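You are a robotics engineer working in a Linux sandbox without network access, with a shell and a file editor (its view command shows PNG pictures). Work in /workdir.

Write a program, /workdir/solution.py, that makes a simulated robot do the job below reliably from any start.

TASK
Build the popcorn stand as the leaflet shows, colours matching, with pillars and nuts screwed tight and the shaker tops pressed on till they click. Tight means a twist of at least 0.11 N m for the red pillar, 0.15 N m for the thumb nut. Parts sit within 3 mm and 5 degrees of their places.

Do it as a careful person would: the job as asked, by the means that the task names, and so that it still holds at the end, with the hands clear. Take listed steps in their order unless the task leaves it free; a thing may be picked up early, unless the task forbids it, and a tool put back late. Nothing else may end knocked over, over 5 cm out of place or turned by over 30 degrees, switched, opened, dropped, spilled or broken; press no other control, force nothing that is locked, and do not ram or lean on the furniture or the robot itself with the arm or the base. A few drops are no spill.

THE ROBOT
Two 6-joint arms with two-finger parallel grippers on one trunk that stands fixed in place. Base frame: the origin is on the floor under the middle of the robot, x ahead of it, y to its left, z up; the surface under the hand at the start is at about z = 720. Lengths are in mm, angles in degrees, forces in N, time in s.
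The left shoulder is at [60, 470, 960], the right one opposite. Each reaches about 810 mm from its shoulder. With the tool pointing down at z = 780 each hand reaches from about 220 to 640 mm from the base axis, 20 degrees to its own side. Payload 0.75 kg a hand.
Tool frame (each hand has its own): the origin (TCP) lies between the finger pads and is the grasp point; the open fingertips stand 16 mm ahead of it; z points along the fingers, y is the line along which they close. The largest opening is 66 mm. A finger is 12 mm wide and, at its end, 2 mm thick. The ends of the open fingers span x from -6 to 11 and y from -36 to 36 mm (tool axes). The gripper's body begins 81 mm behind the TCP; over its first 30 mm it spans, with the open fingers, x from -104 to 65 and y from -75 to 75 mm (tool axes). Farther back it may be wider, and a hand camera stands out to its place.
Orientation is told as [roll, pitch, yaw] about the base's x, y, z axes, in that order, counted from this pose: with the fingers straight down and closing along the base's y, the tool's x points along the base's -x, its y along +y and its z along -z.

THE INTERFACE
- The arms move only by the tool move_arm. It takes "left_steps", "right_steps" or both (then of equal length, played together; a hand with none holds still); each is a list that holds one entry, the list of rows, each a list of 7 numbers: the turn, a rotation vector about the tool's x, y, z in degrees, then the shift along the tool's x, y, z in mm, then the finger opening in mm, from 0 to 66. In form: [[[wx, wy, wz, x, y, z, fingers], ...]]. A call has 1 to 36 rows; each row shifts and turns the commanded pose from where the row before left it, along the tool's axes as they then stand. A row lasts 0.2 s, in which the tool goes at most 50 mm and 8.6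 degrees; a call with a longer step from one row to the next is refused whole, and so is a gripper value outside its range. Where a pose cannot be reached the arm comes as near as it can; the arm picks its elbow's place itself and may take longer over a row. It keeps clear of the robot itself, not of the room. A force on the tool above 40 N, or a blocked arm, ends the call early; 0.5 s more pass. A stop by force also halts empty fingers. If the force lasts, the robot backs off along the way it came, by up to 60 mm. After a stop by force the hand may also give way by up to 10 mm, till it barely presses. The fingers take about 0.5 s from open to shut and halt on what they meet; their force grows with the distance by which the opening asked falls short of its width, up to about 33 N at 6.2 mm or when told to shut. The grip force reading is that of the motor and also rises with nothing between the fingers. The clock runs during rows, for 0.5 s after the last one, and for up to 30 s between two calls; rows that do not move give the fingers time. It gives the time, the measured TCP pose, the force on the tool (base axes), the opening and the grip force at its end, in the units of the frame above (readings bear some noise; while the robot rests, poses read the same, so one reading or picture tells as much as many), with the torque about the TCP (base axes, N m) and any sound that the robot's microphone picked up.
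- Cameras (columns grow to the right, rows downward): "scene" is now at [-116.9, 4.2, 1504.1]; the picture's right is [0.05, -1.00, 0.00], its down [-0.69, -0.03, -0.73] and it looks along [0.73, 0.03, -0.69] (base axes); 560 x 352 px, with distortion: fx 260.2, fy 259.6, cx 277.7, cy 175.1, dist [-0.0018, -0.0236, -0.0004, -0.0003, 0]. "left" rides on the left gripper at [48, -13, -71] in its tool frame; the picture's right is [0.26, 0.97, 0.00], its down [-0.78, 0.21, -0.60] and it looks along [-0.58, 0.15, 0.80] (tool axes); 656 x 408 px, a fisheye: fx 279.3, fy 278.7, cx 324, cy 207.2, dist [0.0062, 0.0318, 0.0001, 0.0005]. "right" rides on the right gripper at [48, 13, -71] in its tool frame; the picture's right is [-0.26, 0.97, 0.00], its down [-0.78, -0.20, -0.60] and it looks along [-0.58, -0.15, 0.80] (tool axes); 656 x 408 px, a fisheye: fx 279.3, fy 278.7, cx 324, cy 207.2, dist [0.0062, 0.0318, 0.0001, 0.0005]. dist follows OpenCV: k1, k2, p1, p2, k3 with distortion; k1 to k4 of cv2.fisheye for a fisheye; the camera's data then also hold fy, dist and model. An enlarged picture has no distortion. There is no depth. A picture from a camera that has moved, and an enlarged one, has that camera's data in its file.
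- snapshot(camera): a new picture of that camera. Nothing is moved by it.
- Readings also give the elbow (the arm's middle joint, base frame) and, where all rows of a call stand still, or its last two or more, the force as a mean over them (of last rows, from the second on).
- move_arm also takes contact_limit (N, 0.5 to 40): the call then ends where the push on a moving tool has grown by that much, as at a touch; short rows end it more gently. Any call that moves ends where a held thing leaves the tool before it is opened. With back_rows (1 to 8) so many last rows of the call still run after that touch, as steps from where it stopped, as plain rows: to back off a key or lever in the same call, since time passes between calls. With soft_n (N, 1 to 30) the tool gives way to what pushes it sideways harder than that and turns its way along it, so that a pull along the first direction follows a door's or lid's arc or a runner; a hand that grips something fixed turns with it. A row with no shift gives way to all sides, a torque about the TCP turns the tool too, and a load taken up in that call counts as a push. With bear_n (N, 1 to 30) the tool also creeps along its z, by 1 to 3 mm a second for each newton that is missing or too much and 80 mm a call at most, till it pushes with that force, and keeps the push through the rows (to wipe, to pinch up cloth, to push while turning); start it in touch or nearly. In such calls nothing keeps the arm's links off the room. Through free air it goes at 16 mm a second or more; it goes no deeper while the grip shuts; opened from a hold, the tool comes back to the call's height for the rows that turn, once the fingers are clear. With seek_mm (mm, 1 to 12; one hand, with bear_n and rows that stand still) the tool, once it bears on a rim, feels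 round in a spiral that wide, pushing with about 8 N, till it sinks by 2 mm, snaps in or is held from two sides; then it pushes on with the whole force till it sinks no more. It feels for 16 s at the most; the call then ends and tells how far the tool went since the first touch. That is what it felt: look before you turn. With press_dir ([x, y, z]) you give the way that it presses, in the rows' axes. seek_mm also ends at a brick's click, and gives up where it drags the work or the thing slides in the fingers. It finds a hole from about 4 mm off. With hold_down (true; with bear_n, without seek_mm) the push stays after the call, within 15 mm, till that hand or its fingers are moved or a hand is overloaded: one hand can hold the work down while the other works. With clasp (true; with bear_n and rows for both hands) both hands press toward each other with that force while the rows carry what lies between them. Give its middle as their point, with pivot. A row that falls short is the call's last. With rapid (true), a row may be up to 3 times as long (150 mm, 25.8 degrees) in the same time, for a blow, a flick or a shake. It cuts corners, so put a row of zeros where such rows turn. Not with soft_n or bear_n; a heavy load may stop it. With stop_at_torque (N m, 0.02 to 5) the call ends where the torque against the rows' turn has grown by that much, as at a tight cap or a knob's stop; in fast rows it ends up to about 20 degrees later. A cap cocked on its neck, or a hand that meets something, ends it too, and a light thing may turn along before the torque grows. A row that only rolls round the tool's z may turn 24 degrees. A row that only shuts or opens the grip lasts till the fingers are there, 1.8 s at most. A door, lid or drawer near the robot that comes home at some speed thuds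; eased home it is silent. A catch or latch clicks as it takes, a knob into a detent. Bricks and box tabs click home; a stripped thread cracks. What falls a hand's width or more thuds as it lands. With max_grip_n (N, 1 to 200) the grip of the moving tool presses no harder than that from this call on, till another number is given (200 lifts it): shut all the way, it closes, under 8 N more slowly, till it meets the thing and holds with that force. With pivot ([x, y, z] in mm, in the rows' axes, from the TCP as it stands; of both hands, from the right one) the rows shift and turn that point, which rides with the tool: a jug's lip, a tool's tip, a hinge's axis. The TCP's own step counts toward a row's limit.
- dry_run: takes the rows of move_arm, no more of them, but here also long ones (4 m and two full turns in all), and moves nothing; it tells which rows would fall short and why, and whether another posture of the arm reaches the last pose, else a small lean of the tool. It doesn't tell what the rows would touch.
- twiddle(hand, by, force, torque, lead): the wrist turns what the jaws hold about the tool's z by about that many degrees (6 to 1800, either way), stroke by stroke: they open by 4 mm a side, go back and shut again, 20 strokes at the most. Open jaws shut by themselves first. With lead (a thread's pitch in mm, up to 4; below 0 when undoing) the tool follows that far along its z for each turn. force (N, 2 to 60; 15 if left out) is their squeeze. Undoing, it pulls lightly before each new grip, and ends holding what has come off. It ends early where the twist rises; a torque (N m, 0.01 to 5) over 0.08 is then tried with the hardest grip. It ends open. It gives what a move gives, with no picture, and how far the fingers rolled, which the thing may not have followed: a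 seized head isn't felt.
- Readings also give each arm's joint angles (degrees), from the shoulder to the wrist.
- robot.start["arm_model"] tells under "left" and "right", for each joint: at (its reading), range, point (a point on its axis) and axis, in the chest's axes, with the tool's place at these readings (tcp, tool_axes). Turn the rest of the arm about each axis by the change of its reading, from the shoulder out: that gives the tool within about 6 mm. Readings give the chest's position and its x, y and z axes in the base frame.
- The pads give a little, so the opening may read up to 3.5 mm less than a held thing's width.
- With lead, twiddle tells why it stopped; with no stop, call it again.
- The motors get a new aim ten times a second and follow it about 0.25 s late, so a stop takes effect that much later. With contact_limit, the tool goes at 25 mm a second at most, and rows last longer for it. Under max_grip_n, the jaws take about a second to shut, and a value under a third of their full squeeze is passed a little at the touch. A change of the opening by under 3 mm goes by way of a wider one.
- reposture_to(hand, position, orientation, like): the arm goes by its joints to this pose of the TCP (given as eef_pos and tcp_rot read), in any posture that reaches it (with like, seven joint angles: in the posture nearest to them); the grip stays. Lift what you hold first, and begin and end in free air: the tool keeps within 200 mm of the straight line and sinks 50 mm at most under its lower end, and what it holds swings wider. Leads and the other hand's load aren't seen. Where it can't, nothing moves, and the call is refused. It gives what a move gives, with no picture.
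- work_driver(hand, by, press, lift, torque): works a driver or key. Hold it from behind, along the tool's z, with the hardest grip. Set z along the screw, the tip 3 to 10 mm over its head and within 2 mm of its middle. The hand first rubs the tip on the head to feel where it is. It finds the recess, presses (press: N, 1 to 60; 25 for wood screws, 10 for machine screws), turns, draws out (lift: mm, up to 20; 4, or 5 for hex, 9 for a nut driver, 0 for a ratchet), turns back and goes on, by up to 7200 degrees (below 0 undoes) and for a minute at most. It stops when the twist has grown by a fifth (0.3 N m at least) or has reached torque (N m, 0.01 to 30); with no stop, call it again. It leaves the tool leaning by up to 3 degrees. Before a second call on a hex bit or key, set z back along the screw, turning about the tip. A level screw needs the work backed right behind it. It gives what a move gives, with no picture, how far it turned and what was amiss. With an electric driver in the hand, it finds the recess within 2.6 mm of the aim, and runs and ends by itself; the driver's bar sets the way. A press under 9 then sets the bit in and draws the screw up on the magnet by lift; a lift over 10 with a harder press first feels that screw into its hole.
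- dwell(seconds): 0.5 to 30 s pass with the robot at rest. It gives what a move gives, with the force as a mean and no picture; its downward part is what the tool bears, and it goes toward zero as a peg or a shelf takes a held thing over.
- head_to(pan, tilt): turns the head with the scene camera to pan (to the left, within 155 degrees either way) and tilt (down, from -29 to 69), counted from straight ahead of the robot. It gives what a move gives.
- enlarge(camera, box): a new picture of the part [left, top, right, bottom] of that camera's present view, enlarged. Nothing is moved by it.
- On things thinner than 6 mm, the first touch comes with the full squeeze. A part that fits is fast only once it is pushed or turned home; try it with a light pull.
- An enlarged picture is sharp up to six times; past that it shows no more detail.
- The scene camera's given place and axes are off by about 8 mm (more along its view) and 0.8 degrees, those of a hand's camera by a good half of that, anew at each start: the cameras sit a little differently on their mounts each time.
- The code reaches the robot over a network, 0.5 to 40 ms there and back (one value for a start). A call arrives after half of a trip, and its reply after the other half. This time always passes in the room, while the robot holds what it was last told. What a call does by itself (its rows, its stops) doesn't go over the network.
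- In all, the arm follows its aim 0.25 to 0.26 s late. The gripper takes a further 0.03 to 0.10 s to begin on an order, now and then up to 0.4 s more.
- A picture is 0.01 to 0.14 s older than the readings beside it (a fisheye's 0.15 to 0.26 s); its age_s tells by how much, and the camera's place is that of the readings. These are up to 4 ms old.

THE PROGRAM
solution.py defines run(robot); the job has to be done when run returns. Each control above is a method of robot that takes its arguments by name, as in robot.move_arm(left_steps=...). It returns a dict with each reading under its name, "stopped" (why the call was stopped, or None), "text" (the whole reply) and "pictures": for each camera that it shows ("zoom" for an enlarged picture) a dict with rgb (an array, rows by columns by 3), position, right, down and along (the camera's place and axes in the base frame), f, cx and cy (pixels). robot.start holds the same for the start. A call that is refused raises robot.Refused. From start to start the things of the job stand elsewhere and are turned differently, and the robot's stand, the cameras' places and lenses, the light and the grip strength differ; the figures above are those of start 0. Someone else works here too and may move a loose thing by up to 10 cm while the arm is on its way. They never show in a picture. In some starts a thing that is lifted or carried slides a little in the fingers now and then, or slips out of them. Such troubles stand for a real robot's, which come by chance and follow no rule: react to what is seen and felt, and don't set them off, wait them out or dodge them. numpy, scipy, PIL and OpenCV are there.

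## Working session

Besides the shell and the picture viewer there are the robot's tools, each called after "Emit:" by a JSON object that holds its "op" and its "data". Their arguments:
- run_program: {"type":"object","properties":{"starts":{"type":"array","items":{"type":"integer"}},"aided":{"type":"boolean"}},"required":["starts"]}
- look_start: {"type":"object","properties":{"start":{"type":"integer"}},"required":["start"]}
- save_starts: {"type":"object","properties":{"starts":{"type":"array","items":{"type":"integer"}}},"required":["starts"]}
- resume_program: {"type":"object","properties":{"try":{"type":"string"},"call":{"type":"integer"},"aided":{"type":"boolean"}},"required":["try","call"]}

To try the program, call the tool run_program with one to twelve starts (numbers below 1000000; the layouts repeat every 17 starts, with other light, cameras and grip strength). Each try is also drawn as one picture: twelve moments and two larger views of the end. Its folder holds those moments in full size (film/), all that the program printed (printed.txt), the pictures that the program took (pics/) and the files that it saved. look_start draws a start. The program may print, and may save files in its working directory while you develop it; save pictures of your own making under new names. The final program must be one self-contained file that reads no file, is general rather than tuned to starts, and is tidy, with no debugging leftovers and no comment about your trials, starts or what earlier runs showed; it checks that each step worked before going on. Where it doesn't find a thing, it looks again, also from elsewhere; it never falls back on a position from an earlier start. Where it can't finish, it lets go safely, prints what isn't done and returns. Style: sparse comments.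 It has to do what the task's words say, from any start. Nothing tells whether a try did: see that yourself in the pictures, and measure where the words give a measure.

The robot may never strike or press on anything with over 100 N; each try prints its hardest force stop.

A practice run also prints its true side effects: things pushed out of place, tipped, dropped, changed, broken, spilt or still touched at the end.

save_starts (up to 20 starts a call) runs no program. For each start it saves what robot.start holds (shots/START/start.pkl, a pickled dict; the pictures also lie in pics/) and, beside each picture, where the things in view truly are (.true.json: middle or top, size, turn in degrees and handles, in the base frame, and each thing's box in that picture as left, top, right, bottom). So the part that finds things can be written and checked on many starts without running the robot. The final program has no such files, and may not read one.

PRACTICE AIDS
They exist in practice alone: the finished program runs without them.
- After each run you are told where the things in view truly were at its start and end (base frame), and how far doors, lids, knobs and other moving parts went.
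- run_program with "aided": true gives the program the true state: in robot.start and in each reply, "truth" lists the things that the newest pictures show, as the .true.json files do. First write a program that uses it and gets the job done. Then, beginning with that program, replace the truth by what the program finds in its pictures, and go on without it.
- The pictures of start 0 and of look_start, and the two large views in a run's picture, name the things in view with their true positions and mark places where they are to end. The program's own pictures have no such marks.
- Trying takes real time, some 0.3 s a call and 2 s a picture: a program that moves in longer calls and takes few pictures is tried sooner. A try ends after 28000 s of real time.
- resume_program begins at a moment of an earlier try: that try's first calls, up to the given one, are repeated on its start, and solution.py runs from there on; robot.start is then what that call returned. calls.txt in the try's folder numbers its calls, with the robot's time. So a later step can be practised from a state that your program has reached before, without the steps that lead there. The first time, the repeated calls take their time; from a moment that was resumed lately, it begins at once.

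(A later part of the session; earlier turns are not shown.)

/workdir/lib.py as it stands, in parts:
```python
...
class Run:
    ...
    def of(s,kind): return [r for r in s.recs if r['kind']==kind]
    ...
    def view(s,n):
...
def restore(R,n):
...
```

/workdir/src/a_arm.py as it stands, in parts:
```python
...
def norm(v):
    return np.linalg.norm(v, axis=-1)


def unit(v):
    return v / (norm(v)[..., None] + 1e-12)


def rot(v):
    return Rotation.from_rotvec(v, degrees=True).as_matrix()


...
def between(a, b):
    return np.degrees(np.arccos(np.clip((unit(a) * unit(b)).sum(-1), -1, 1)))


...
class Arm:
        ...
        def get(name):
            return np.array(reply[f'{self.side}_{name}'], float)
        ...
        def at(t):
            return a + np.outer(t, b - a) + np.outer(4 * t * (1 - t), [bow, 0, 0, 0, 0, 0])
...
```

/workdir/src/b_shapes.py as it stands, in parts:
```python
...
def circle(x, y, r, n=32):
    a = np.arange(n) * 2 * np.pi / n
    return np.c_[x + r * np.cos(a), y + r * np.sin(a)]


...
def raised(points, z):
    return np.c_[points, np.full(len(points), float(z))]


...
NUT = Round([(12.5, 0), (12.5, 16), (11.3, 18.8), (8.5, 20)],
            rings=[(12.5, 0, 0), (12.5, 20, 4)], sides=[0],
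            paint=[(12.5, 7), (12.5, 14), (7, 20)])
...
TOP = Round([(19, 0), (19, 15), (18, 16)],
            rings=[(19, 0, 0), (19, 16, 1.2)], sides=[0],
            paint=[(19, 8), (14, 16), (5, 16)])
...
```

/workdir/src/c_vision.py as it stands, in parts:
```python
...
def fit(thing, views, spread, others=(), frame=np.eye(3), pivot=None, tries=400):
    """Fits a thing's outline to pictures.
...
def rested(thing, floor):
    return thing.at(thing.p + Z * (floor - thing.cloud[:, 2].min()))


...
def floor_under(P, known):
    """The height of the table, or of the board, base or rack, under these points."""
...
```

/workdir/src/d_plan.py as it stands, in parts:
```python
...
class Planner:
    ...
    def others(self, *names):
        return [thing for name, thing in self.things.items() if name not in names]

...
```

View /workdir/v/a.png

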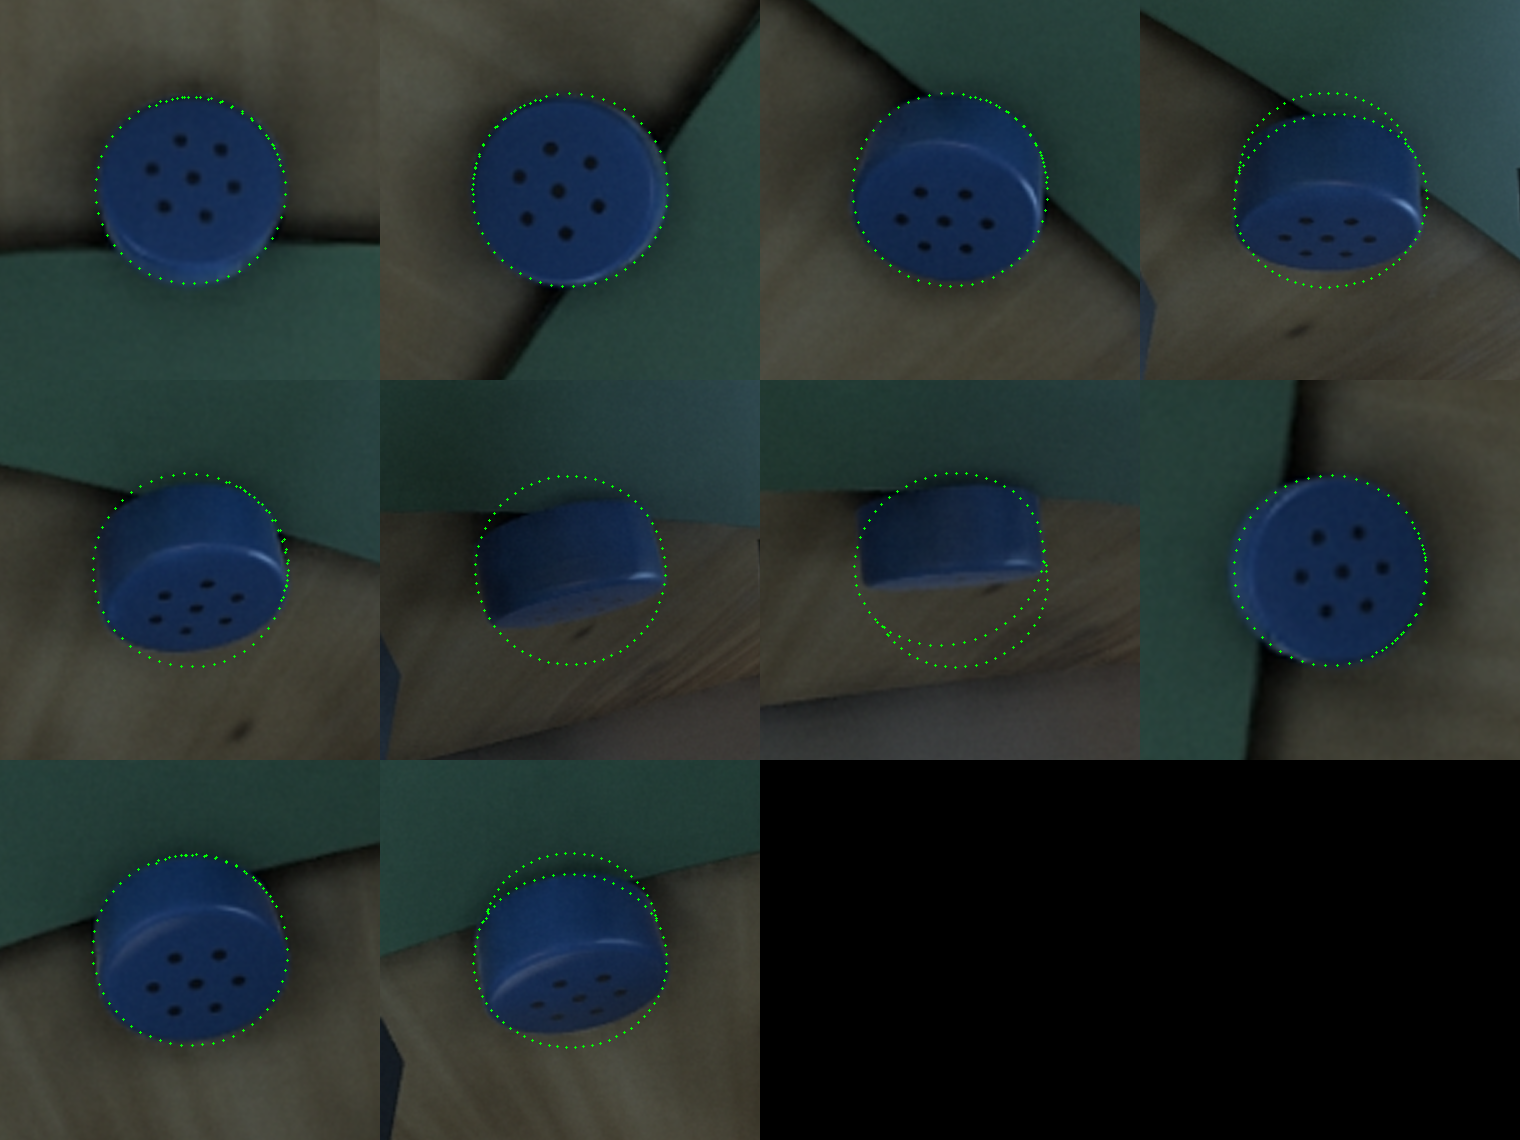

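```bash
cd /workdir && export OMP_NUM_THREADS=1 && cat maps.py | head -20; cat > tedge2.py <<'EOF'
from lib import *
for s in range(17):
    T=true_things(s)
    T=list(T.values()) if isinstance(T,dict) else T
    bs=[t for t in T if 'board' in t['name']]
    for t in T:
        if 2<t.get('tilt',0)<80: print(s,t['name'],t['centre'],t['tilt'],[(b['name'][:5],b['centre'],b['yaw']) for b in bs])
EOF
python tedge2.py
```

```text
import json,sys,cv2,numpy as np
def things(s):
    th={}
    for c in ['scene','left','right']:
        for t in json.load(open(f'shots/{s}/pics/000_{c}.true.json'))['things']:
            th[(t['name'],tuple(t['centre']))]=t
    return list(th.values())
def draw(s,k=.36):
    im=np.full((int(620*k),int(1300*k),3),235,np.uint8)
    P=lambda x,y:(int((650-y)*k),int((840-x)*k))
    for sy in(470,-470):
        cv2.circle(im,P(60,sy),int(597*k),(190,190,190),1)
    for t in sorted(things(s),key=lambda t:t['centre'][2]):
        n=t['name'];x,y,z=t['centre'];a,b,h=t['size']
        col=(200,80,0) if 'blue' in n or 'salt' in n else (0,190,220) if 'yellow' in n or 'cheese' in n else (0,0,200) if 'red' in n or 'chilli' in n else (70,110,150)
        if a>100:
            c,sn=np.cos(np.radians(t['yaw'])),np.sin(np.radians(t['yaw']))
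            f=lambda u,v:P(x+c*u-sn*v,y+sn*u+c*v)
            cv2.polylines(im,[np.array([f(i*a/2,j*b/2) for i,j in((1,1),(-1,1),(-1,-1),(1,-1))])],True,col,1)
            if 'base' in n:
1 red shaker top [398.0, -227.0, 734.0] 18 []
3 red shaker top [420.0, -433.0, 734.0] 22 [('green', [550.0, -305.0, 724.0], -90.0)]
9 red shaker top [403.0, -300.0, 735.0] 23 []
10 blue shaker top [561.0, -447.0, 733.0] 18 []
12 blue shaker top [396.0, -195.0, 733.0] 17 []
16 thumb nut [408.0, 162.0, 735.0] 31 []
```

```bash
cd /workdir && export OMP_NUM_THREADS=1 && cat > tedge3.py <<'EOF'
from lib import *
def stances(thing, known):
    ring = raised(circle(0, 0, thing.shape.radius + 3, 24), 0)
    floors = floor_under(thing.middle + ring, known)
    if thing.tilt > 45 or not np.ptp(floors): return [thing]
    lean = np.cross(unit(floors @ ring), Z) * 380 / thing.shape.radius
    return [rested(thing.at(thing.middle - R @ thing.shape.middle, R), floor) for R, floor in ((np.eye(3), np.sort(floors)[-6]), (rot(lean), floors.min()))]
for d in sorted(glob.glob('runs/04[0-3]_*')+glob.glob('runs/050_*')):
    try: R=Run(d[5:])
    except Exception as e: continue
    s=int(d.split('start')[1].split('_')[0]); T=true_things(s%17)
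    for r in R.of('fit'):
        if r['who'] in('spot','grip') and r['thing'].shape in (TOP,NUT) and r['spread'][3]>4:
            t=min(T,key=lambda t:norm(r['found'].middle-t['centre']))
            tt=t['tilt'] if norm(r['found'].middle-t['centre'])<18 else None
            try: vs=[R.view(v) for v in r['views']]
            except Exception as e: continue
            known=restore(R,r['n']).others(r['thing'].name)
            th=r['thing'] if r['thing'].tilt<45 else r['thing'].at(r['thing'].middle-8*Z,np.eye(3))
            fs=[fit(p,vs,(4,4,1.5,4,4,0),r['known'],tries=150) for p in stances(th,known)]
            print(d[5:8],s%17,r['n'],r['who'],r['thing'].name,'true',tt,'slant',[int(between(v.eye-th.middle,Z)) for v in vs],'dist %d'%norm(vs[-1].eye-th.middle),'old %.2f'%r['score'],np.degrees(r['found'].R[:2,2]).round(),'|',*['%.2f %s'%(sc,np.degrees(f.R[:2,2]).round()) for f,sc in fs])
EOF
python tedge3.py 2>&1 | tr -s ' ' | cut -c1-170
```

```text
040 2 196 spot yellow top true 0 slant [42] dist 1040 old 0.81 [-34. 10.] | 0.94 [-1. 0.] 0.78 [-1. 9.]
040 2 945 spot yellow top true 0 slant [23] dist 223 old 0.93 [-10. -25.] | 0.78 [-0. -6.] 0.72 [-1. 14.]
040 2 1140 spot yellow top true 0 slant [14] dist 219 old 0.82 [-16. -0.] | 0.86 [3. 1.] 0.70 [-1. 18.]
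040 2 1153 spot yellow top true 0 slant [24] dist 338 old 0.74 [-21. 6.] | 0.86 [1. 1.] 0.74 [ 1. 18.]
040 2 1156 spot yellow top true 0 slant [43] dist 278 old 0.57 [-5. 11.] | 0.68 [0. 1.] 0.70 [ 0. 12.]
040 2 1159 spot yellow top true 0 slant [42] dist 231 old 0.66 [0. 1.] | 0.66 [0. 1.] 0.75 [0. 8.]
040 2 1239 spot yellow top true 0 slant [3] dist 208 old 0.95 [-4. -2.] | 0.99 [-3. 1.] 0.61 [ 0. 17.]
040 2 1242 grip yellow top true 0 slant [14] dist 153 old 0.94 [-2. -2.] | 0.94 [-2. -2.] 0.57 [ 1. 15.]
040 2 1246 grip yellow top true 0 slant [14, 22] dist 119 old 0.92 [-1. -2.] | 0.92 [-1. -1.] 0.89 [-1. 1.]
040 3 93 spot blue top true 0 slant [36] dist 251 old 0.77 [-11. 26.] | 0.94 [-0. 1.] 0.60 [-16. -1.]
040 3 123 spot blue top true 0 slant [1] dist 201 old 0.97 [-1. 7.] | 0.97 [0. 0.] 0.81 [-14. -1.]
040 3 126 grip blue top true 0 slant [26] dist 153 old 0.89 [-0. -1.] | 0.89 [-0. -0.] 0.59 [-12. 1.]
040 3 130 grip blue top true 0 slant [26, 24] dist 118 old 0.86 [-0. -1.] | 0.86 [-1. -1.] 0.73 [-7. -1.]
040 3 160 spot red top true 22 slant [41] dist 1033 old 0.75 [-27. 26.] | 0.41 [-3. 3.] 0.86 [-12. -21.]
040 3 750 spot red top true 22 slant [41] dist 1033 old 0.76 [-26. 27.] | 0.41 [-1. 5.] 0.90 [-13. -21.]
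040 3 1216 spot red top true 22 slant [31] dist 262 old 0.75 [-18. 28.] | 0.59 [-2. 4.] 0.82 [-13. -21.]
040 3 1219 spot red top true 22 slant [37] dist 263 old 0.56 [-9. 35.] | 0.53 [-0. 5.] 0.88 [-11. -20.]
040 3 1558 spot red top true 22 slant [49] dist 325 old 0.43 [ 4. 18.] | 0.46 [1. 4.] 0.76 [-10. -20.]
040 3 1562 spot red top true 22 slant [48] dist 259 old 0.38 [13. 40.] | 0.48 [0. 4.] 0.77 [-11. -19.]
040 3 1615 spot red top true 22 slant [40] dist 187 old 0.43 [ 5. 36.] | 0.42 [4. 4.] 0.79 [-10. -18.]
040 3 1693 spot red top true 22 slant [1] dist 204 old 0.82 [5. 6.] | 0.91 [0. 0.] 0.84 [-11. -17.]
040 3 1696 grip red top true 22 slant [12] dist 153 old 0.90 [-8. 3.] | 0.87 [-4. -0.] 0.90 [-12. -14.]
040 3 1699 grip red top true 22 slant [12, 31] dist 120 old 0.66 [-24. -2.] | 0.66 [-5. -1.] 0.86 [-10. -18.]
040 3 1710 spot red top true 22 slant [1] dist 205 old 0.75 [-4. -3.] | 0.94 [0. 0.] 0.80 [ -9. -15.]
040 3 1713 grip red top true 22 slant [16] dist 151 old 0.85 [ 7. -9.] | 0.71 [ 2. -3.] 0.84 [-10. -18.]
040 3 1717 grip red top true 22 slant [15, 36] dist 120 old 0.84 [-10. -18.] | 0.81 [ -9. -16.] 0.84 [-10. -18.]
040 3 1728 spot red top true 22 slant [2] dist 205 old 0.77 [-4. -8.] | 0.79 [-0. -1.] 0.67 [ -7. -13.]
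040 3 1731 grip red top true 22 slant [28] dist 151 old 0.82 [-12. -12.] | 0.67 [-3. -6.] 0.79 [-11. -14.]
040 3 1735 grip red top true 22 slant [27, 43] dist 119 old 0.82 [-10. -18.] | 0.73 [ -9. -15.] 0.79 [-10. -20.]
040 10 144 spot blue top true 18 slant [46] dist 1112 old 0.79 [ 1. -20.] | 0.69 [ 3. -15.] 0.81 [ 1. -21.]
040 10 190 spot blue top true 18 slant [46] dist 1112 old 0.80 [ 2. -19.] | 0.74 [ 4. -15.] 0.83 [ 2. -19.]
040 10 229 spot blue top true 18 slant [46] dist 1113 old 0.80 [ 2. -20.] | 0.63 [ 4. -13.] 0.80 [ 1. -21.]
040 10 806 spot blue top true 18 slant [45] dist 211 old 0.67 [ 1. -17.] | 0.47 [ 4. -10.] 0.83 [ 1. -18.]
040 10 962 spot blue top true 18 slant [46] dist 1126 old 0.88 [ 2. -19.] | 0.82 [ 3. -16.] 0.87 [ 2. -20.]
040 10 1004 spot blue top true 18 slant [46] dist 1126 old 0.87 [ 2. -19.] | 0.83 [ 3. -16.] 0.86 [ 2. -20.]
040 10 1088 spot blue top true 18 slant [46] dist 1126 old 0.84 [ 2. -19.] | 0.75 [ 3. -14.] 0.85 [ 2. -20.]
040 14 137 spot blue top true 0 slant [45] dist 1103 old 0.93 [1. 1.] | 0.93 [1. 1.] 0.85 [-0. -8.]
040 14 137 spot left nut true 0 slant [35] dist 951 old 0.99 [-2. -2.] | 0.97 [-1. 0.] 0.80 [-32. -4.]
040 14 463 spot left nut true 0 slant [2] dist 217 old 0.96 [-4. -0.] | 0.96 [-0. 1.] 0.75 [-28. -0.]
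040 14 466 grip left nut true 0 slant [21] dist 159 old 0.84 [-24. -1.] | 0.99 [ 1. -0.] 0.76 [-26. -3.]
040 14 470 grip left nut true 0 slant [22, 46] dist 126 old 0.84 [-6. -1.] | 0.89 [-1. -1.] 0.44 [-22. -3.]
040 14 1117 spot blue top true 0 slant [8] dist 209 old 0.86 [-1. -1.] | 0.90 [-1. -0.] 0.78 [ -0. -17.]
040 14 1196 spot blue top true 0 slant [1] dist 205 old 0.99 [-7. 2.] | 0.99 [-0. 0.] 0.84 [ 0. -15.]
040 14 1199 grip blue top true 0 slant [11] dist 149 old 0.95 [ 0. -6.] | 0.96 [ 1. -4.] 0.86 [ 4. -17.]
040 16 108 spot right nut true 31 slant [2] dist 204 old 0.93 [-17. -17.] | 0.72 [ 1. -1.] 0.94 [-21. -21.]
040 16 112 grip right nut true 31 slant [66] dist 153 old 0.79 [-27. -29.] | 0.44 [-1. -2.] 0.83 [-21. -22.]
040 16 117 grip right nut true 31 slant [64, 90] dist 118 old 0.79 [-21. -23.] | 0.48 [-4. -4.] 0.81 [-19. -21.]
040 16 151 spot yellow top true 0 slant [44] dist 1071 old 0.76 [-37. 8.] | 0.88 [ 2. -0.] 0.69 [-0. 10.]
040 16 1168 spot red top true 0 slant [25] dist 260 old 0.93 [-2. 20.] | 0.85 [-3. 4.] 0.60 [ -1. -16.]
040 16 1254 spot red top true 0 slant [30] dist 240 old 0.79 [-18. 14.] | 0.89 [-1. 2.] 0.63 [ -0. -14.]
040 16 1337 spot red top true 0 slant [20] dist 216 old 0.84 [-4. 23.] | 0.88 [0. 3.] 0.69 [ -0. -11.]
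040 16 1462 spot red top true 0 slant [4] dist 206 old 1.00 [ 3. 10.] | 0.98 [-1. -1.] 0.67 [ -1. -14.]
040 16 1465 grip red top true 0 slant [7] dist 152 old 0.99 [-4. 2.] | 0.95 [ 3. -1.] 0.97 [ -3. -14.]
040 16 1469 grip red top true 0 slant [7, 24] dist 118 old 0.90 [-2. 0.] | 0.88 [-2. 0.] 0.86 [ 1. -4.]
041 3 96 spot blue top true 0 slant [35] dist 248 old 0.95 [-0. 0.] | 0.95 [-0. 0.] 0.69 [-10. -0.]
041 3 123 spot blue top true 0 slant [0] dist 200 old 0.99 [4. 4.] | 0.98 [-0. -0.] 0.85 [-11. 0.]
041 3 127 grip blue top true 0 slant [23] dist 154 old 0.84 [ 9. 11.] | 0.85 [2. 3.] 0.69 [-10. 2.]
041 3 130 grip blue top true 0 slant [22, 35] dist 121 old 0.66 [13. 10.] | 0.91 [ 0. -0.] 0.83 [-4. -1.]
041 3 139 spot red top true 22 slant [34] dist 233 old 0.49 [ 9. 14.] | 0.47 [4. 2.] 0.78 [-12. -18.]
041 3 159 spot red top true 22 slant [41] dist 1027 old 0.62 [-22. 26.] | 0.38 [-2. 4.] 0.81 [-11. -20.]
041 3 879 spot red top true 22 slant [41] dist 1025 old 0.67 [-27. 26.] | 0.47 [-2. -8.] 0.84 [-11. -19.]
041 8 1711 spot blue top true None slant [47] dist 259 old 0.86 [1. 3.] | 0.83 [1. 2.] 0.50 [12. -1.]
041 8 1831 spot blue top true None slant [3] dist 216 old 0.92 [3. 4.] | 0.96 [-1. 0.] 0.61 [18. 1.]
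041 8 1834 grip blue top true None slant [36] dist 156 old 0.84 [0. 1.] | 0.85 [0. 1.] 0.74 [ 3. -1.]
041 8 1837 grip blue top true None slant [37, 46] dist 122 old 0.86 [1. 0.] | 0.87 [1. 1.] 0.88 [1. 0.]
041 10 170 spot blue top true 18 slant [46] dist 1123 old 0.75 [ 0. -17.] | 0.63 [ 4. -14.] 0.81 [ 2. -20.]
041 10 205 spot blue top true 18 slant [46] dist 1123 old 0.74 [ -0. -17.] | 0.58 [ 3. -12.] 0.73 [ 0. -17.]
041 10 862 spot blue top true 18 slant [55] dist 269 old 0.60 [ 0. -19.] | 0.55 [ 2. -16.] 0.64 [ 0. -19.]
041 10 1385 spot blue top true 18 slant [39] dist 288 old 0.77 [11. 28.] | 0.44 [-1. 6.] 0.75 [ -0. -16.]
041 10 1388 spot blue top true 18 slant [29] dist 206 old 0.76 [19. 19.] | 0.49 [2. 3.] 0.92 [ 2. -19.]
041 10 1528 spot blue top true 18 slant [3] dist 209 old 0.93 [8. 4.] | 0.93 [0. 3.] 0.83 [ -0. -16.]
041 10 1531 grip blue top true 18 slant [9] dist 156 old 0.91 [-5. 1.] | 0.85 [-1. -1.] 0.97 [ 1. -18.]
041 10 1536 grip blue top true 18 slant [9, 28] dist 123 old 0.93 [ 0. -18.] | 0.92 [ 0. -16.] 0.93 [ 0. -18.]
041 11 159 spot left nut true 0 slant [43] dist 1045 old 0.95 [-7. -8.] | 0.94 [0. 0.] 0.48 [-1. 26.]
041 11 195 spot left nut true 0 slant [43] dist 1045 old 0.95 [-7. -8.] | 0.92 [0. 0.] 0.49 [-1. 26.]
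041 11 228 spot left nut true 0 slant [43] dist 1045 old 0.95 [-7. -8.] | 0.92 [0. 0.] 0.49 [-1. 26.]
041 11 258 spot left nut true 0 slant [26] dist 251 old 0.98 [ 1. -1.] | 0.98 [ 1. -0.] 0.48 [ 0. 28.]
041 11 261 spot left nut true 0 slant [45] dist 223 old 0.99 [ 2. -1.] | 0.99 [-1. 0.] 0.44 [-0. 28.]
041 11 605 spot left nut true 0 slant [32] dist 192 old 0.95 [-0. -0.] | 0.95 [0. 0.] 0.62 [-2. 25.]
041 11 647 spot left nut true 0 slant [1] dist 205 old 0.98 [-7. -1.] | 0.98 [-0. -0.] 0.56 [-0. 29.]
041 11 651 grip left nut true 0 slant [24] dist 156 old 0.99 [ 3. -1.] | 0.98 [ 2. -1.] 0.51 [-0. 28.]
041 11 655 grip left nut true 0 slant [25, 21] dist 123 old 0.94 [ 3. -0.] | 0.94 [ 2. -1.] 0.39 [-1. 29.]
041 15 1571 spot blue top true None slant [1] dist 191 old 0.98 [6. 1.] | 0.41 [0. 0.] 0.36 [-5. 19.]
041 15 1667 spot blue top true None slant [38] dist 981 old 0.71 [-4. 5.] | 0.71 [-3. 4.] 0.52 [-20. 1.]
041 15 1670 spot blue top true None slant [2] dist 208 old 0.30 [ 1. 12.] | 0.20 [-0. -0.] 0.06 [-19. -0.]
041 15 1809 grip blue top true None slant [29] dist 154 old 0.85 [-20. -4.] | 0.86 [-19. -4.]
041 15 1813 grip blue top true None slant [28, 46] dist 122 old 0.54 [-34. 3.] | 0.68 [-0. -0.] 0.64 [19. 6.]
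041 15 1877 spot blue top true None slant [38] dist 982 old 0.75 [-3. 5.] | 0.73 [-2. 4.] 0.57 [-19. -1.]
041 15 1880 spot blue top true None slant [5] dist 207 old 0.25 [29. 7.] | 0.36 [-0. 2.] 0.22 [-19. 1.]
042 1 94 spot red top true 18 slant [0] dist 193 old 0.86 [-7. -2.] | 0.87 [-5. -2.] 0.88 [-16. -3.]
042 1 97 grip red top true 18 slant [24] dist 145 old 0.96 [-16. -0.] | 0.80 [-12. 2.] 0.95 [-17. -1.]
042 1 101 grip red top true 18 slant [24, 40] dist 112 old 0.91 [-18. -1.] | 0.91 [-16. 2.] 0.89 [-19. -1.]
042 2 194 spot yellow top true 0 slant [42] dist 1040 old 0.91 [0. 1.] | 0.91 [0. 1.] 0.83 [-0. 10.]
042 2 742 spot yellow top true 0 slant [40] dist 253 old 0.75 [-21. 25.] | 0.90 [0. 2.] 0.69 [-1. 18.]
042 2 745 spot yellow top true 0 slant [57] dist 241 old 0.89 [-0. 2.] | 0.90 [-1. 2.] 0.79 [-1. 6.]
042 2 1230 spot yellow top true 0 slant [15] dist 219 old 0.99 [-10. 1.] | 0.98 [-8. -2.] 0.62 [-6. 14.]
042 2 1233 spot yellow top true 0 slant [35] dist 203 old 0.83 [4. 2.] | 0.85 [3. 2.] 0.76 [0. 9.]
042 2 1308 spot yellow top true 0 slant [2] dist 212 old 0.86 [5. 1.] | 0.89 [-1. 3.] 0.73 [-2. 13.]
042 2 1312 grip yellow top true 0 slant [24] dist 150 old 0.75 [14. -6.] | 0.84 [ 2. -2.] 0.63 [1. 7.]
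042 2 1320 spot yellow top true 0 slant [6] dist 198 old 0.86 [ 4. -2.] | 0.88 [ 1. -0.] 0.64 [-2. 15.]
042 2 1323 grip yellow top true 0 slant [16] dist 148 old 0.93 [-5. 6.] | 0.94 [-3. 6.] 0.76 [-0. 19.]
042 2 1327 grip yellow top true 0 slant [15, 34] dist 115 old 0.88 [1. 1.] | 0.88 [1. 1.] 0.85 [3. 5.]
042 3 90 spot blue top true 0 slant [36] dist 248 old 0.94 [-1. 1.] | 0.94 [-1. 1.] 0.65 [-11. -1.]
042 3 107 spot blue top true 0 slant [36] dist 200 old 0.94 [3. 2.] | 0.93 [3. 2.] 0.72 [-21. -5.]
042 3 119 spot blue top true 0 slant [0] dist 199 old 0.99 [5. 2.] | 0.98 [-0. -0.] 0.81 [-12. 1.]
042 3 122 grip blue top true 0 slant [16] dist 153 old 0.93 [1. 2.] | 0.93 [1. 2.] 0.89 [-15. 6.]
042 3 126 grip blue top true 0 slant [16, 24] dist 119 old 0.95 [0. 1.] | 0.95 [-0. 1.] 0.68 [-16. 6.]
042 3 139 spot red top true 22 slant [35] dist 213 old 0.56 [13. 25.] | 0.52 [5. 1.] 0.91 [-12. -19.]
042 3 161 spot red top true 22 slant [42] dist 1028 old 0.69 [-24. 26.] | 0.50 [-3. -7.] 0.92 [-10. -21.]
042 3 668 spot red top true 22 slant [42] dist 1026 old 0.71 [-27. 27.] | 0.45 [-3. 2.] 0.91 [-11. -21.]
042 3 1158 spot red top true 22 slant [22] dist 229 old 0.74 [ 8. 19.] | 0.64 [4. 3.] 0.90 [-13. -18.]
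042 3 1162 spot red top true 22 slant [42] dist 231 old 0.45 [ 9. 19.] | 0.40 [2. 3.] 0.83 [-10. -19.]
042 3 1273 spot red top true 22 slant [50] dist 323 old 0.36 [13. 34.] | 0.47 [1. 4.] 0.74 [-11. -19.]
042 3 1277 spot red top true 22 slant [48] dist 257 old 0.39 [ 9. 36.] | 0.40 [-1. 4.] 0.73 [-11. -19.]
042 3 1321 spot red top true 22 slant [28] dist 228 old 0.65 [14. 17.] | 0.60 [4. 1.] 0.90 [-13. -20.]
042 3 1367 spot red top true 22 slant [39] dist 255 old 0.68 [-9. 30.] | 0.49 [-1. 4.] 0.93 [-12. -21.]
042 3 1370 spot red top true 22 slant [48] dist 203 old 0.51 [-23. 31.] | 0.72 [ -9. -16.] 0.84 [-12. -19.]
042 3 1414 spot red top true 22 slant [0] dist 202 old 0.95 [-1. 6.] | 0.94 [ 0. -0.] 0.83 [ -8. -16.]
042 3 1417 grip red top true 22 slant [12] dist 151 old 0.95 [ 1. -5.] | 0.97 [ 1. -4.] 0.97 [ -8. -17.]
042 3 1421 grip red top true 22 slant [12, 29] dist 117 old 0.90 [ 3. -18.] | 0.88 [ -2. -14.] 0.84 [ -4. -21.]
042 9 94 spot red top true 23 slant [33] dist 246 old 0.77 [-26. 13.] | 0.68 [-9. 3.] 0.81 [-22. 2.]
042 9 189 spot red top true 23 slant [44] dist 233 old 0.73 [-22. 1.] | 0.80 [-10. -1.] 0.75 [-21. -0.]
042 9 210 spot red top true 23 slant [37] dist 947 old 0.76 [-27. 7.] | 0.71 [-5. 1.] 0.87 [-22. -0.]
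042 9 248 spot red top true 23 slant [37] dist 946 old 0.77 [-27. 8.] | 0.69 [-4. -1.] 0.87 [-23. 0.]
042 9 723 spot red top true 23 slant [36] dist 256 old 0.75 [-23. 0.] | 0.52 [3. 2.] 0.80 [-23. 0.]
042 9 869 spot red top true 23 slant [37] dist 949 old 0.86 [-25. 4.] | 0.69 [-4. -1.] 0.88 [-23. 1.]
042 9 1364 spot red top true 23 slant [27] dist 243 old 0.82 [10. 21.] | 0.46 [2. 3.] 0.84 [-22. -3.]
042 9 1403 spot red top true 23 slant [0] dist 206 old 0.83 [7. 5.] | 0.94 [0. 0.] 0.79 [-18. -2.]
042 9 1406 grip red top true 23 slant [11] dist 156 old 0.91 [-3. 4.] | 0.87 [-3. 2.] 0.91 [-20. 1.]
042 9 1409 grip red top true 23 slant [11, 25] dist 124 old 0.88 [-16. 1.] | 0.84 [-12. 2.] 0.91 [-22. 1.]
042 12 95 spot blue top true 17 slant [1] dist 205 old 0.86 [-7. -0.] | 0.91 [ 1. -2.] 0.83 [-13. 1.]
042 12 99 grip blue top true 17 slant [23] dist 160 old 0.61 [-6. -3.] | 0.62 [-2. 1.] 0.74 [-19. 3.]
042 12 102 grip blue top true 17 slant [22, 26] dist 126 old 0.75 [-18. 3.] | 0.64 [-8. 2.] 0.80 [-18. 3.]
042 14 534 spot left nut true 0 slant [2] dist 206 old 0.93 [1. 1.] | 0.95 [ 4. -1.] 0.57 [-29. 2.]
042 14 538 grip left nut true 0 slant [18] dist 149 old 0.98 [ 0. -2.] | 0.98 [ 1. -1.] 0.53 [-27. -1.]
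042 14 541 grip left nut true 0 slant [18, 27] dist 120 old 0.98 [-1. -3.] | 0.97 [ 0. -2.] 0.75 [-23. -11.]
042 14 1075 spot blue top true 0 slant [32] dist 264 old 0.86 [-3. 26.] | 0.91 [0. 1.] 0.83 [ 1. -8.]
042 16 124 spot right nut true 31 slant [0] dist 202 old 0.79 [-13. -11.] | 0.54 [0. 0.] 0.86 [-22. -20.]
042 16 129 grip right nut true 31 slant [70] dist 147 old 0.89 [-22. -25.] | 0.62 [-1. -5.] 0.91 [-20. -23.]
042 16 133 grip right nut true 31 slant [68, 92] dist 112 old 0.83 [-21. -22.] | 0.53 [-6. -6.] 0.82 [-21. -21.]
042 16 152 spot right nut true 31 slant [2] dist 209 old 0.82 [-14. -11.] | 0.57 [-3. -0.] 0.83 [-22. -20.]
042 16 156 grip right nut true 31 slant [71] dist 150 old 0.85 [-14. -16.] | 0.52 [-1. -4.] 0.88 [-21. -22.]
042 16 160 grip right nut true 31 slant [71, 79] dist 115 old 0.91 [-21. -22.] | 0.62 [-6. -9.] 0.89 [-21. -22.]
042 16 173 spot right nut true 31 slant [33] dist 321 old 0.93 [-19. -21.] | 0.57 [-1. -0.] 0.89 [-20. -21.]
< truncated lines 145-161 >
... grip red top true 0 slant [15] dist 148 old 0.94 [ 0. -0.] | 0.95 [ 0. -1.] 0.88 [ 1. -20.]
042 16 1528 grip red top true 0 slant [15, 25] dist 115 old 0.95 [ 1. -0.] | 0.94 [ 1. -0.] 0.67 [ -2. -21.]
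043 3 92 spot blue top true 0 slant [35] dist 245 old 0.94 [ 0. -0.] | 0.94 [-0. -0.] 0.71 [-12. -1.]
043 3 122 spot blue top true 0 slant [1] dist 198 old 0.98 [ 4. -7.] | 0.98 [-0. -0.] 0.75 [-16. -2.]
043 3 134 spot blue top true 0 slant [37] dist 949 old 0.98 [2. 1.] | 0.98 [1. 1.] 0.69 [-21. 1.]
043 3 134 spot red top true 22 slant [42] dist 1022 old 0.76 [-25. 27.] | 0.53 [-4. -8.] 0.89 [-12. -18.]
043 3 137 grip blue top true 0 slant [15] dist 148 old 0.90 [-7. -0.] | 0.88 [-5. -0.] 0.98 [-22. -0.]
043 3 140 grip blue top true 0 slant [15, 28] dist 116 old 0.93 [1. 1.] | 0.90 [2. 1.] 0.90 [-1. 1.]
043 3 153 spot red top true 22 slant [43] dist 239 old 0.42 [-9. 35.] | 0.45 [-4. 4.] 0.76 [-10. -19.]
043 3 173 spot red top true 22 slant [42] dist 1021 old 0.74 [-23. 30.] | 0.39 [-1. 5.] 0.89 [-12. -19.]
043 3 717 spot red top true 22 slant [42] dist 1021 old 0.72 [-25. 27.] | 0.54 [-3. -8.] 0.89 [-12. -19.]
043 3 1214 spot red top true 22 slant [38] dist 268 old 0.52 [25. 6.] | 0.49 [4. 2.] 0.78 [-13. -17.]
043 3 1217 spot red top true 22 slant [32] dist 200 old 0.57 [10. -8.] | 0.31 [2. 0.] 0.85 [-10. -21.]
043 3 1366 spot red top true 22 slant [46] dist 213 old 0.44 [14. 13.] | 0.73 [-10. -18.] 0.84 [-10. -19.]
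043 3 1449 spot red top true 22 slant [1] dist 200 old 0.96 [6. 6.] | 0.96 [-1. -4.] 0.79 [ -9. -14.]
043 3 1452 grip red top true 22 slant [9] dist 149 old 0.86 [-4. 5.] | 0.89 [-3. 3.] 0.85 [-10. -12.]
043 3 1456 grip red top true 22 slant [9, 24] dist 116 old 0.63 [-20. 6.] | 0.64 [-2. 2.] 0.87 [ -9. -18.]
043 3 1464 grip red top true 22 slant [17] dist 148 old 0.93 [-16. -3.] | 0.84 [-7. -4.] 0.95 [-13. -17.]
043 3 1468 grip red top true 22 slant [18, 25] dist 115 old 0.82 [ -9. -13.] | 0.80 [ -3. -12.] 0.86 [-12. -16.]
043 10 161 spot blue top true 18 slant [46] dist 1118 old 0.83 [ 2. -20.] | 0.63 [ 6. -13.] 0.82 [ 2. -20.]
043 10 197 spot blue top true 18 slant [46] dist 1118 old 0.80 [ 2. -20.] | 0.61 [ 5. -13.] 0.80 [ 2. -20.]
043 10 636 spot blue top true 18 slant [38] dist 270 old 0.52 [-1. 7.] | 0.48 [3. 6.] 0.76 [ 0. -19.]
043 10 648 spot blue top true 18 slant [46] dist 1124 old 0.54 [-30. 15.] | 0.73 [ 4. -14.] 0.83 [ 2. -20.]
043 11 160 spot left nut true 0 slant [43] dist 1036 old 0.94 [ 6. -0.] | 0.94 [0. 0.] 0.49 [-0. 26.]
043 11 193 spot left nut true 0 slant [43] dist 1036 old 0.91 [5. 4.] | 0.93 [0. 0.] 0.49 [-1. 26.]
043 11 223 spot left nut true 0 slant [27] dist 249 old 0.98 [ 4. -0.] | 0.98 [ 1. -0.] 0.48 [-0. 28.]
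043 11 373 spot left nut true 0 slant [31] dist 231 old 0.97 [ 2. -2.] | 0.98 [ 1. -2.] 0.45 [ 0. 29.]
043 11 377 spot left nut true 0 slant [76] dist 254 old 0.73 [-12. -6.] | 0.63 [2. 1.] 0.17 [ 2. 29.]
043 11 521 spot left nut true 0 slant [34] dist 184 old 0.98 [ 1. -5.] | 0.98 [-0. -0.] 0.59 [-2. 26.]
043 11 577 spot left nut true 0 slant [2] dist 199 old 0.97 [-1. -5.] | 0.98 [ 4. -2.] 0.54 [ 0. 29.]
043 11 581 grip left nut true 0 slant [24] dist 150 old 0.98 [ 0. -5.] | 0.96 [ 0. -1.] 0.78 [ 0. 27.]
043 11 584 grip left nut true 0 slant [24, 30] dist 117 old 0.98 [ 1. -4.] | 0.97 [ 1. -2.] 0.64 [-2. 25.]
043 13 1384 spot yellow top true None slant [29] dist 802 old 0.69 [-41. 40.] | 0.19 [ 1. -0.] 0.30 [-17. 8.]
043 13 1387 spot yellow top true None slant [1] dist 207 old 0.35 [-42. 39.] | 0.42 [ 1. -0.] 0.45 [-14. 5.]
043 13 1390 grip yellow top true None slant [17] dist 151 old 0.54 [-28. 30.] | 0.28 [-3. 1.] 0.21 [-20. -4.]
043 13 1394 spot yellow top true None slant [13] dist 202 old 0.70 [3. 7.] | 0.33 [-1. 0.] 0.19 [-20. -0.]
043 13 1397 grip yellow top true None slant [21] dist 147 old 0.50 [-1. 17.] | 0.12 [0. 0.] 0.31 [-18. 1.]
043 13 1400 grip yellow top true None slant [20, 35] dist 117 old 0.36 [-11. 15.] | 0.29 [-2. -1.] 0.24 [-18. -1.]
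043 13 1405 spot yellow top true None slant [15] dist 209 old 0.68 [3. 7.] | 0.38 [-1. 1.] 0.32 [-19. -2.]
043 13 1408 grip yellow top true None slant [18] dist 151 old 0.68 [7. 5.] | 0.37 [3. 1.] 0.34 [-20. -3.]
043 13 1411 grip yellow top true None slant [18, 28] dist 119 old 0.71 [12. 8.] | 0.30 [-1. -0.] 0.28 [-16. -1.]
043 13 1428 spot yellow top true None slant [13] dist 207 old 0.47 [-5. 16.] | 0.34 [-0. 1.] 0.36 [-19. -2.]
043 13 1431 spot yellow top true None slant [5] dist 201 old 0.37 [57. 6.] | 0.28 [-0. -0.] 0.21 [-20. -0.]
043 13 1435 grip yellow top true None slant [7] dist 142 old 0.54 [-56. -3.] | 0.32 [1. 1.] 0.35 [-20. -0.]
043 13 1439 grip yellow top true None slant [12, 10] dist 111 old 0.37 [-57. -1.] | 0.27 [-1. -0.] 0.29 [-18. -6.]
043 13 1452 spot yellow top true None slant [8] dist 195 old 0.36 [-57. -1.] | 0.30 [1. 0.] 0.47 [-19. -2.]
043 13 1455 spot yellow top true None slant [3] dist 203 old 0.37 [5. 9.] | 0.34 [ 0. -0.] 0.31 [-16. 0.]
043 13 1458 grip yellow top true None slant [17] dist 142 old 0.36 [-54. -6.] | 0.18 [3. 3.] 0.43 [-18. -1.]
043 13 1462 spot yellow top true None slant [15] dist 190 old 0.33 [-56. 1.] | 0.24 [ 2. -1.] 0.25 [-20. 3.]
043 13 1468 grip yellow top true None slant [22] dist 154 old 0.26 [-37. -5.] | 0.25 [-0. 2.] 0.35 [-20. 1.]
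043 13 1493 spot yellow top true None slant [28] dist 861 old 0.63 [0. 4.] | 0.61 [0. 1.] 0.64 [-18. 6.]
043 13 1496 spot yellow top true None slant [1] dist 197 old 0.53 [-1. 3.] | 0.37 [ 1. -0.] 0.37 [-17. 7.]
043 13 1499 spot yellow top true None slant [7] dist 248 old 0.53 [2. 1.] | 0.52 [1. 1.] 0.45 [-15. 14.]
043 13 1507 spot yellow top true None slant [4] dist 199 old 0.49 [5. 0.] | 0.54 [-1. -1.] 0.38 [-12. 13.]
043 16 129 spot right nut true 31 slant [5] dist 211 old 0.95 [-20. -20.] | 0.68 [0. 4.] 0.94 [-20. -21.]
043 16 133 grip right nut true 31 slant [72] dist 157 old 0.87 [-30. -25.] | 0.51 [-1. -3.] 0.87 [-21. -20.]
043 16 140 grip right nut true 31 slant [75] dist 158 old 0.86 [-32. -27.] | 0.48 [-1. -4.] 0.92 [-20. -20.]
043 16 144 grip right nut true 31 slant [75, 85] dist 125 old 0.85 [-21. -26.] | 0.58 [-7. -9.] 0.85 [-19. -23.]
043 16 175 spot yellow top true 0 slant [44] dist 1093 old 0.75 [-37. 5.] | 0.71 [4. 2.] 0.61 [ 3. 13.]
043 16 835 spot red top true 0 slant [19] dist 240 old 0.98 [1. 1.] | 0.96 [0. 1.] 0.74 [ 2. -16.]
043 16 961 spot red top true 0 slant [37] dist 290 old 0.95 [ 3. 32.] | 0.91 [-2. -5.] 0.89 [-0. -9.]
043 16 965 spot red top true 0 slant [33] dist 255 old 0.87 [ 5. 31.] | 0.66 [0. 3.] 0.76 [ 1. -12.]
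043 16 1097 spot yellow top true 0 slant [39] dist 224 old 0.51 [-25. -23.] | 0.83 [0. 0.] 0.51 [-1. 14.]
043 16 1138 spot red top true 0 slant [20] dist 226 old 0.96 [ 6. 24.] | 0.88 [2. 4.] 0.86 [ -2. -10.]
043 16 1141 spot red top true 0 slant [25] dist 163 old 0.81 [11. 17.] | 0.93 [-0. 0.] 0.76 [ 2. -8.]
043 16 1185 spot yellow top true 0 slant [2] dist 211 old 0.98 [-4. -1.] | 0.99 [-4. 0.] 0.78 [-1. 11.]
043 16 1204 spot red top true 0 slant [53] dist 253 old 0.63 [-33. 25.] | 0.73 [ 1. -2.] 0.76 [ 1. -8.]
043 16 1216 spot red top true 0 slant [36] dist 257 old 0.92 [-28. 22.] | 0.81 [1. 0.] 0.81 [ -1. -11.]
043 16 1220 spot red top true 0 slant [45] dist 207 old 0.67 [-32. 20.] | 0.86 [ 0. -0.] 0.77 [-1. -9.]
043 16 1262 spot red top true 0 slant [4] dist 207 old 0.99 [-7. 6.] | 0.99 [ 0. -2.] 0.56 [ 1. -14.]
043 16 1266 grip red top true 0 slant [10] dist 153 old 0.97 [ 4. -3.] | 0.94 [ 2. -3.] 0.90 [ 1. -17.]
043 16 1270 grip red top true 0 slant [10, 29] dist 124 old 0.91 [-0. 1.] | 0.89 [-0. 1.] 0.86 [-1. -1.]
050 0 228 spot left nut true 0 slant [36] dist 191 old 0.91 [0. 5.] | 0.93 [1. 3.] 0.37 [-27. 0.]
050 0 492 spot left nut true 0 slant [29] dist 313 old 0.59 [23. 1.] | 0.51 [ 1. -0.] 0.65 [-27. -1.]
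050 1 93 spot red top true 18 slant [0] dist 198 old 0.99 [-8. 1.] | 0.99 [ 0. -0.] 0.83 [-15. 2.]
050 1 96 grip red top true 18 slant [25] dist 152 old 0.97 [-16. 7.] | 0.76 [-8. 1.] 0.94 [-20. 1.]
050 1 100 grip red top true 18 slant [24, 40] dist 117 old 0.93 [-19. 0.] | 0.93 [-18. 1.] 0.92 [-19. 0.]
050 2 201 spot yellow top true 0 slant [42] dist 1020 old 0.92 [1. 0.] | 0.92 [ 1. -0.] 0.81 [0. 9.]
050 2 1252 spot yellow top true 0 slant [0] dist 228 old 0.79 [-5. 2.] | 0.86 [-0. -0.] 0.66 [-0. 12.]
050 2 1255 grip yellow top true 0 slant [12] dist 166 old 0.89 [ 1. -6.] | 0.86 [ 1. -0.] 0.58 [ 2. 12.]
050 2 1259 grip yellow top true 0 slant [13, 28] dist 133 old 0.86 [-1. 0.] | 0.86 [-1. 0.] 0.83 [0. 2.]
050 3 93 spot blue top true 0 slant [35] dist 255 old 0.88 [-16. 23.] | 0.95 [-0. 0.] 0.78 [-9. -0.]
050 3 125 spot blue top true 0 slant [0] dist 207 old 0.99 [-3. 6.] | 0.99 [ 0. -0.] 0.78 [-12. 1.]
050 3 128 grip blue top true 0 slant [24] dist 159 old 0.93 [ 1. -1.] | 0.95 [ 1. -1.] 0.63 [-15. 0.]
050 3 131 grip blue top true 0 slant [24, 21] dist 124 old 0.93 [0. 2.] | 0.94 [0. 2.] 0.81 [-4. -1.]
050 3 163 spot red top true 22 slant [42] dist 1030 old 0.78 [-28. 25.] | 0.48 [-3. -7.] 0.90 [-11. -21.]
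050 3 670 spot red top true 22 slant [42] dist 1030 old 0.75 [-29. 24.] | 0.48 [-2. -7.] 0.88 [-11. -21.]
050 3 922 spot red top true 22 slant [30] dist 271 old 0.82 [-18. 25.] | 0.64 [-2. 5.] 0.90 [-12. -21.]
050 3 926 spot red top true 22 slant [37] dist 268 old 0.64 [-12. 30.] | 0.47 [0. 4.] 0.92 [-10. -20.]
050 3 1061 spot red top true 22 slant [23] dist 252 old 0.87 [-8. 23.] | 0.66 [-1. 5.] 0.90 [-10. -17.]
050 3 1148 spot red top true 22 slant [37] dist 221 old 0.36 [12. 21.] | 0.43 [1. 4.] 0.89 [-11. -17.]
050 3 1259 spot red top true 22 slant [40] dist 281 old 0.44 [15. 16.] | 0.48 [3. 2.] 0.87 [-12. -18.]
050 3 1345 spot red top true 22 slant [36] dist 254 old 0.77 [-11. -21.] | 0.48 [-0. 5.] 0.84 [-12. -18.]
050 3 1397 spot red top true 22 slant [1] dist 214 old 0.98 [-4. -9.] | 0.99 [-0. -1.] 0.80 [ -6. -16.]
050 3 1400 grip red top true 22 slant [27] dist 159 old 0.80 [-12. -15.] | 0.56 [-4. -7.] 0.91 [-10. -16.]
050 3 1405 grip red top true 22 slant [27, 43] dist 126 old 0.80 [ -9. -18.] | 0.80 [ -9. -16.] 0.83 [ -9. -18.]
050 9 97 spot red top true 23 slant [33] dist 241 old 0.82 [-26. 13.] | 0.56 [-6. 1.] 0.85 [-24. 2.]
050 9 100 spot red top true 23 slant [45] dist 222 old 0.93 [-24. 29.] | 0.56 [-8. 1.] 0.83 [-23. -1.]
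050 9 162 spot red top true 23 slant [40] dist 262 old 0.66 [ 4. 36.] | 0.45 [2. 2.] 0.87 [-23. -2.]
050 9 165 spot red top true 23 slant [56] dist 244 old 0.33 [15. 52.] | 0.39 [-11. -1.] 0.88 [-23. -0.]
050 9 213 spot red top true 23 slant [38] dist 968 old 0.90 [-26. 3.] | 0.65 [-3. -0.] 0.87 [-24. 1.]
050 9 725 spot red top true 23 slant [27] dist 224 old 0.93 [-27. -3.] | 0.70 [-6. -0.] 0.97 [-22. 2.]
050 9 728 spot red top true 23 slant [48] dist 202 old 0.92 [-38. 2.] | 0.50 [-11. 3.] 0.84 [-25. 2.]
050 9 740 spot red top true 23 slant [38] dist 968 old 0.80 [-27. 6.] | 0.69 [-4. 1.] 0.89 [-25. -0.]
050 9 1077 spot red top true 23 slant [34] dist 278 old 0.73 [-25. 1.] | 0.57 [ 2. -0.] 0.81 [-24. -0.]
050 9 1080 spot red top true 23 slant [24] dist 229 old 0.78 [-25. 1.] | 0.62 [ 2. -1.] 0.85 [-24. -0.]
050 9 1163 spot red top true 23 slant [5] dist 205 old 0.81 [-13. -2.] | 0.88 [ 1. -0.] 0.79 [-19. -2.]
050 9 1316 spot red top true 23 slant [29] dist 231 old 0.72 [14. 17.] | 0.56 [3. 4.] 0.88 [-23. -3.]
050 9 1365 spot red top true 23 slant [6] dist 199 old 0.87 [0. 7.] | 0.89 [-0. 0.] 0.77 [-18. -1.]
050 9 1368 grip red top true 23 slant [24] dist 148 old 0.76 [-0. 16.] | 0.56 [3. 8.] 0.91 [-22. 2.]
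050 9 1371 grip red top true 23 slant [23, 39] dist 118 old 0.60 [ 6. 24.] | 0.50 [ 3. 12.] 0.81 [-24. -1.]
050 9 1378 grip red top true 23 slant [10] dist 149 old 0.82 [ 4. 14.] | 0.78 [0. 2.] 0.88 [-19. -0.]
050 9 1382 grip red top true 23 slant [10, 10] dist 116 old 0.74 [-2. 8.] | 0.67 [-1. 3.] 0.79 [-18. -1.]
050 10 168 spot blue top true 18 slant [46] dist 1105 old 0.82 [ -0. -17.] | 0.69 [ 3. -13.] 0.84 [ 0. -18.]
050 10 203 spot blue top true 18 slant [46] dist 1105 old 0.76 [ 2. -18.] | 0.57 [ 3. -9.] 0.77 [ 1. -19.]
050 10 666 spot blue top true 18 slant [42] dist 267 old 0.83 [ 0. -17.] | 0.73 [ 1. -16.] 0.85 [ -0. -18.]
050 10 670 spot blue top true 18 slant [57] dist 275 old 0.66 [ -0. -18.] | 0.45 [ -2. -11.] 0.67 [ -0. -18.]
050 10 1087 spot blue top true 18 slant [36] dist 260 old 0.82 [ 0. -17.] | 0.57 [-1. 6.] 0.83 [ 0. -17.]
050 10 1090 spot blue top true 18 slant [37] dist 212 old 0.79 [10. 26.] | 0.54 [2. 7.] 0.91 [ 2. -16.]
050 10 1198 spot blue top true 18 slant [3] dist 198 old 0.93 [6. 5.] | 0.95 [-0. 3.] 0.90 [ -0. -16.]
050 10 1201 grip blue top true 18 slant [11] dist 149 old 0.89 [-9. 2.] | 0.82 [-4. 1.] 0.96 [ 1. -18.]
050 10 1208 grip blue top true 18 slant [27] dist 146 old 0.73 [-23. 7.] | 0.53 [-6. 2.] 0.85 [ 2. -19.]
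050 10 1212 grip blue top true 18 slant [27, 47] dist 115 old 0.57 [-21. 9.] | 0.80 [ 2. -18.] 0.83 [ 1. -19.]
050 10 1220 grip blue top true 18 slant [39] dist 148 old 0.57 [-32. 19.] | 0.79 [ 1. -19.] 0.85 [ -0. -20.]
050 10 1225 grip blue top true 18 slant [39, 63] dist 115 old 0.38 [-32. 41.] | 0.71 [ 1. -19.] 0.74 [ 1. -20.]
050 10 1233 grip blue top true 18 slant [68] dist 146 old 0.21 [-34. 46.] | 0.67 [ -0. -19.] 0.69 [ -0. -19.]
050 10 1245 spot blue top true 18 slant [1] dist 203 old 0.81 [-0. 6.] | 0.99 [ 3. -0.] 0.84 [ 0. -15.]
050 10 1251 grip blue top true 18 slant [24] dist 148 old 0.73 [-1. 17.] | 0.66 [3. 4.] 0.91 [ 0. -18.]
050 10 1255 grip blue top true 18 slant [24, 41] dist 117 old 0.61 [-2. 18.] | 0.85 [ 0. -17.] 0.86 [ 0. -17.]
050 12 98 spot blue top true 17 slant [2] dist 201 old 0.88 [-7. 0.] | 0.92 [ 2. -2.] 0.90 [-17. 1.]
050 12 101 grip blue top true 17 slant [24] dist 154 old 0.63 [-12. 12.] | 0.66 [-5. 2.] 0.91 [-18. 2.]
050 12 105 grip blue top true 17 slant [24, 42] dist 121 old 0.89 [-17. 3.] | 0.87 [-15. 3.] 0.90 [-17. 2.]
050 14 114 spot blue top true 0 slant [47] dist 247 old 0.91 [-0. 1.] | 0.91 [-0. 0.] 0.80 [-1. -4.]
050 14 135 spot blue top true 0 slant [46] dist 1096 old 0.93 [1. 1.] | 0.93 [1. 1.] 0.90 [ 0. -7.]
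050 14 135 spot left nut true 0 slant [35] dist 944 old 0.96 [-3. -1.] | 0.96 [-1. -0.] 0.58 [-32. -3.]
050 14 169 spot left nut true 0 slant [35] dist 943 old 0.96 [-3. -1.] | 0.96 [-1. -0.] 0.59 [-32. -2.]
050 14 498 spot left nut true 0 slant [1] dist 213 old 0.98 [-5. 0.] | 0.98 [-4. 0.] 0.53 [-28. -0.]
050 14 502 grip left nut true 0 slant [22] dist 157 old 0.99 [ 1. -0.] | 0.98 [ 1. -0.] 0.60 [-33. -1.]
050 14 506 grip left nut true 0 slant [22, 22] dist 123 old 0.98 [ 2. -1.] | 0.98 [ 2. -0.] 0.76 [-27. 0.]
050 14 975 spot blue top true 0 slant [44] dist 309 old 0.85 [ 6. 32.] | 0.90 [0. 0.] 0.84 [ 1. -7.]
050 14 978 spot blue top true 0 slant [45] dist 251 old 0.75 [19. 33.] | 0.91 [1. 1.] 0.75 [ 3. -8.]
050 14 1129 grip blue top true 0 slant [20] dist 160 old 0.93 [-0. 2.] | 0.93 [-0. 2.] 0.68 [ 6. -21.]
050 14 1132 grip blue top true 0 slant [20, 22] dist 125 old 0.90 [0. 2.] | 0.91 [-0. 2.] 0.66 [ 10. -16.]
```

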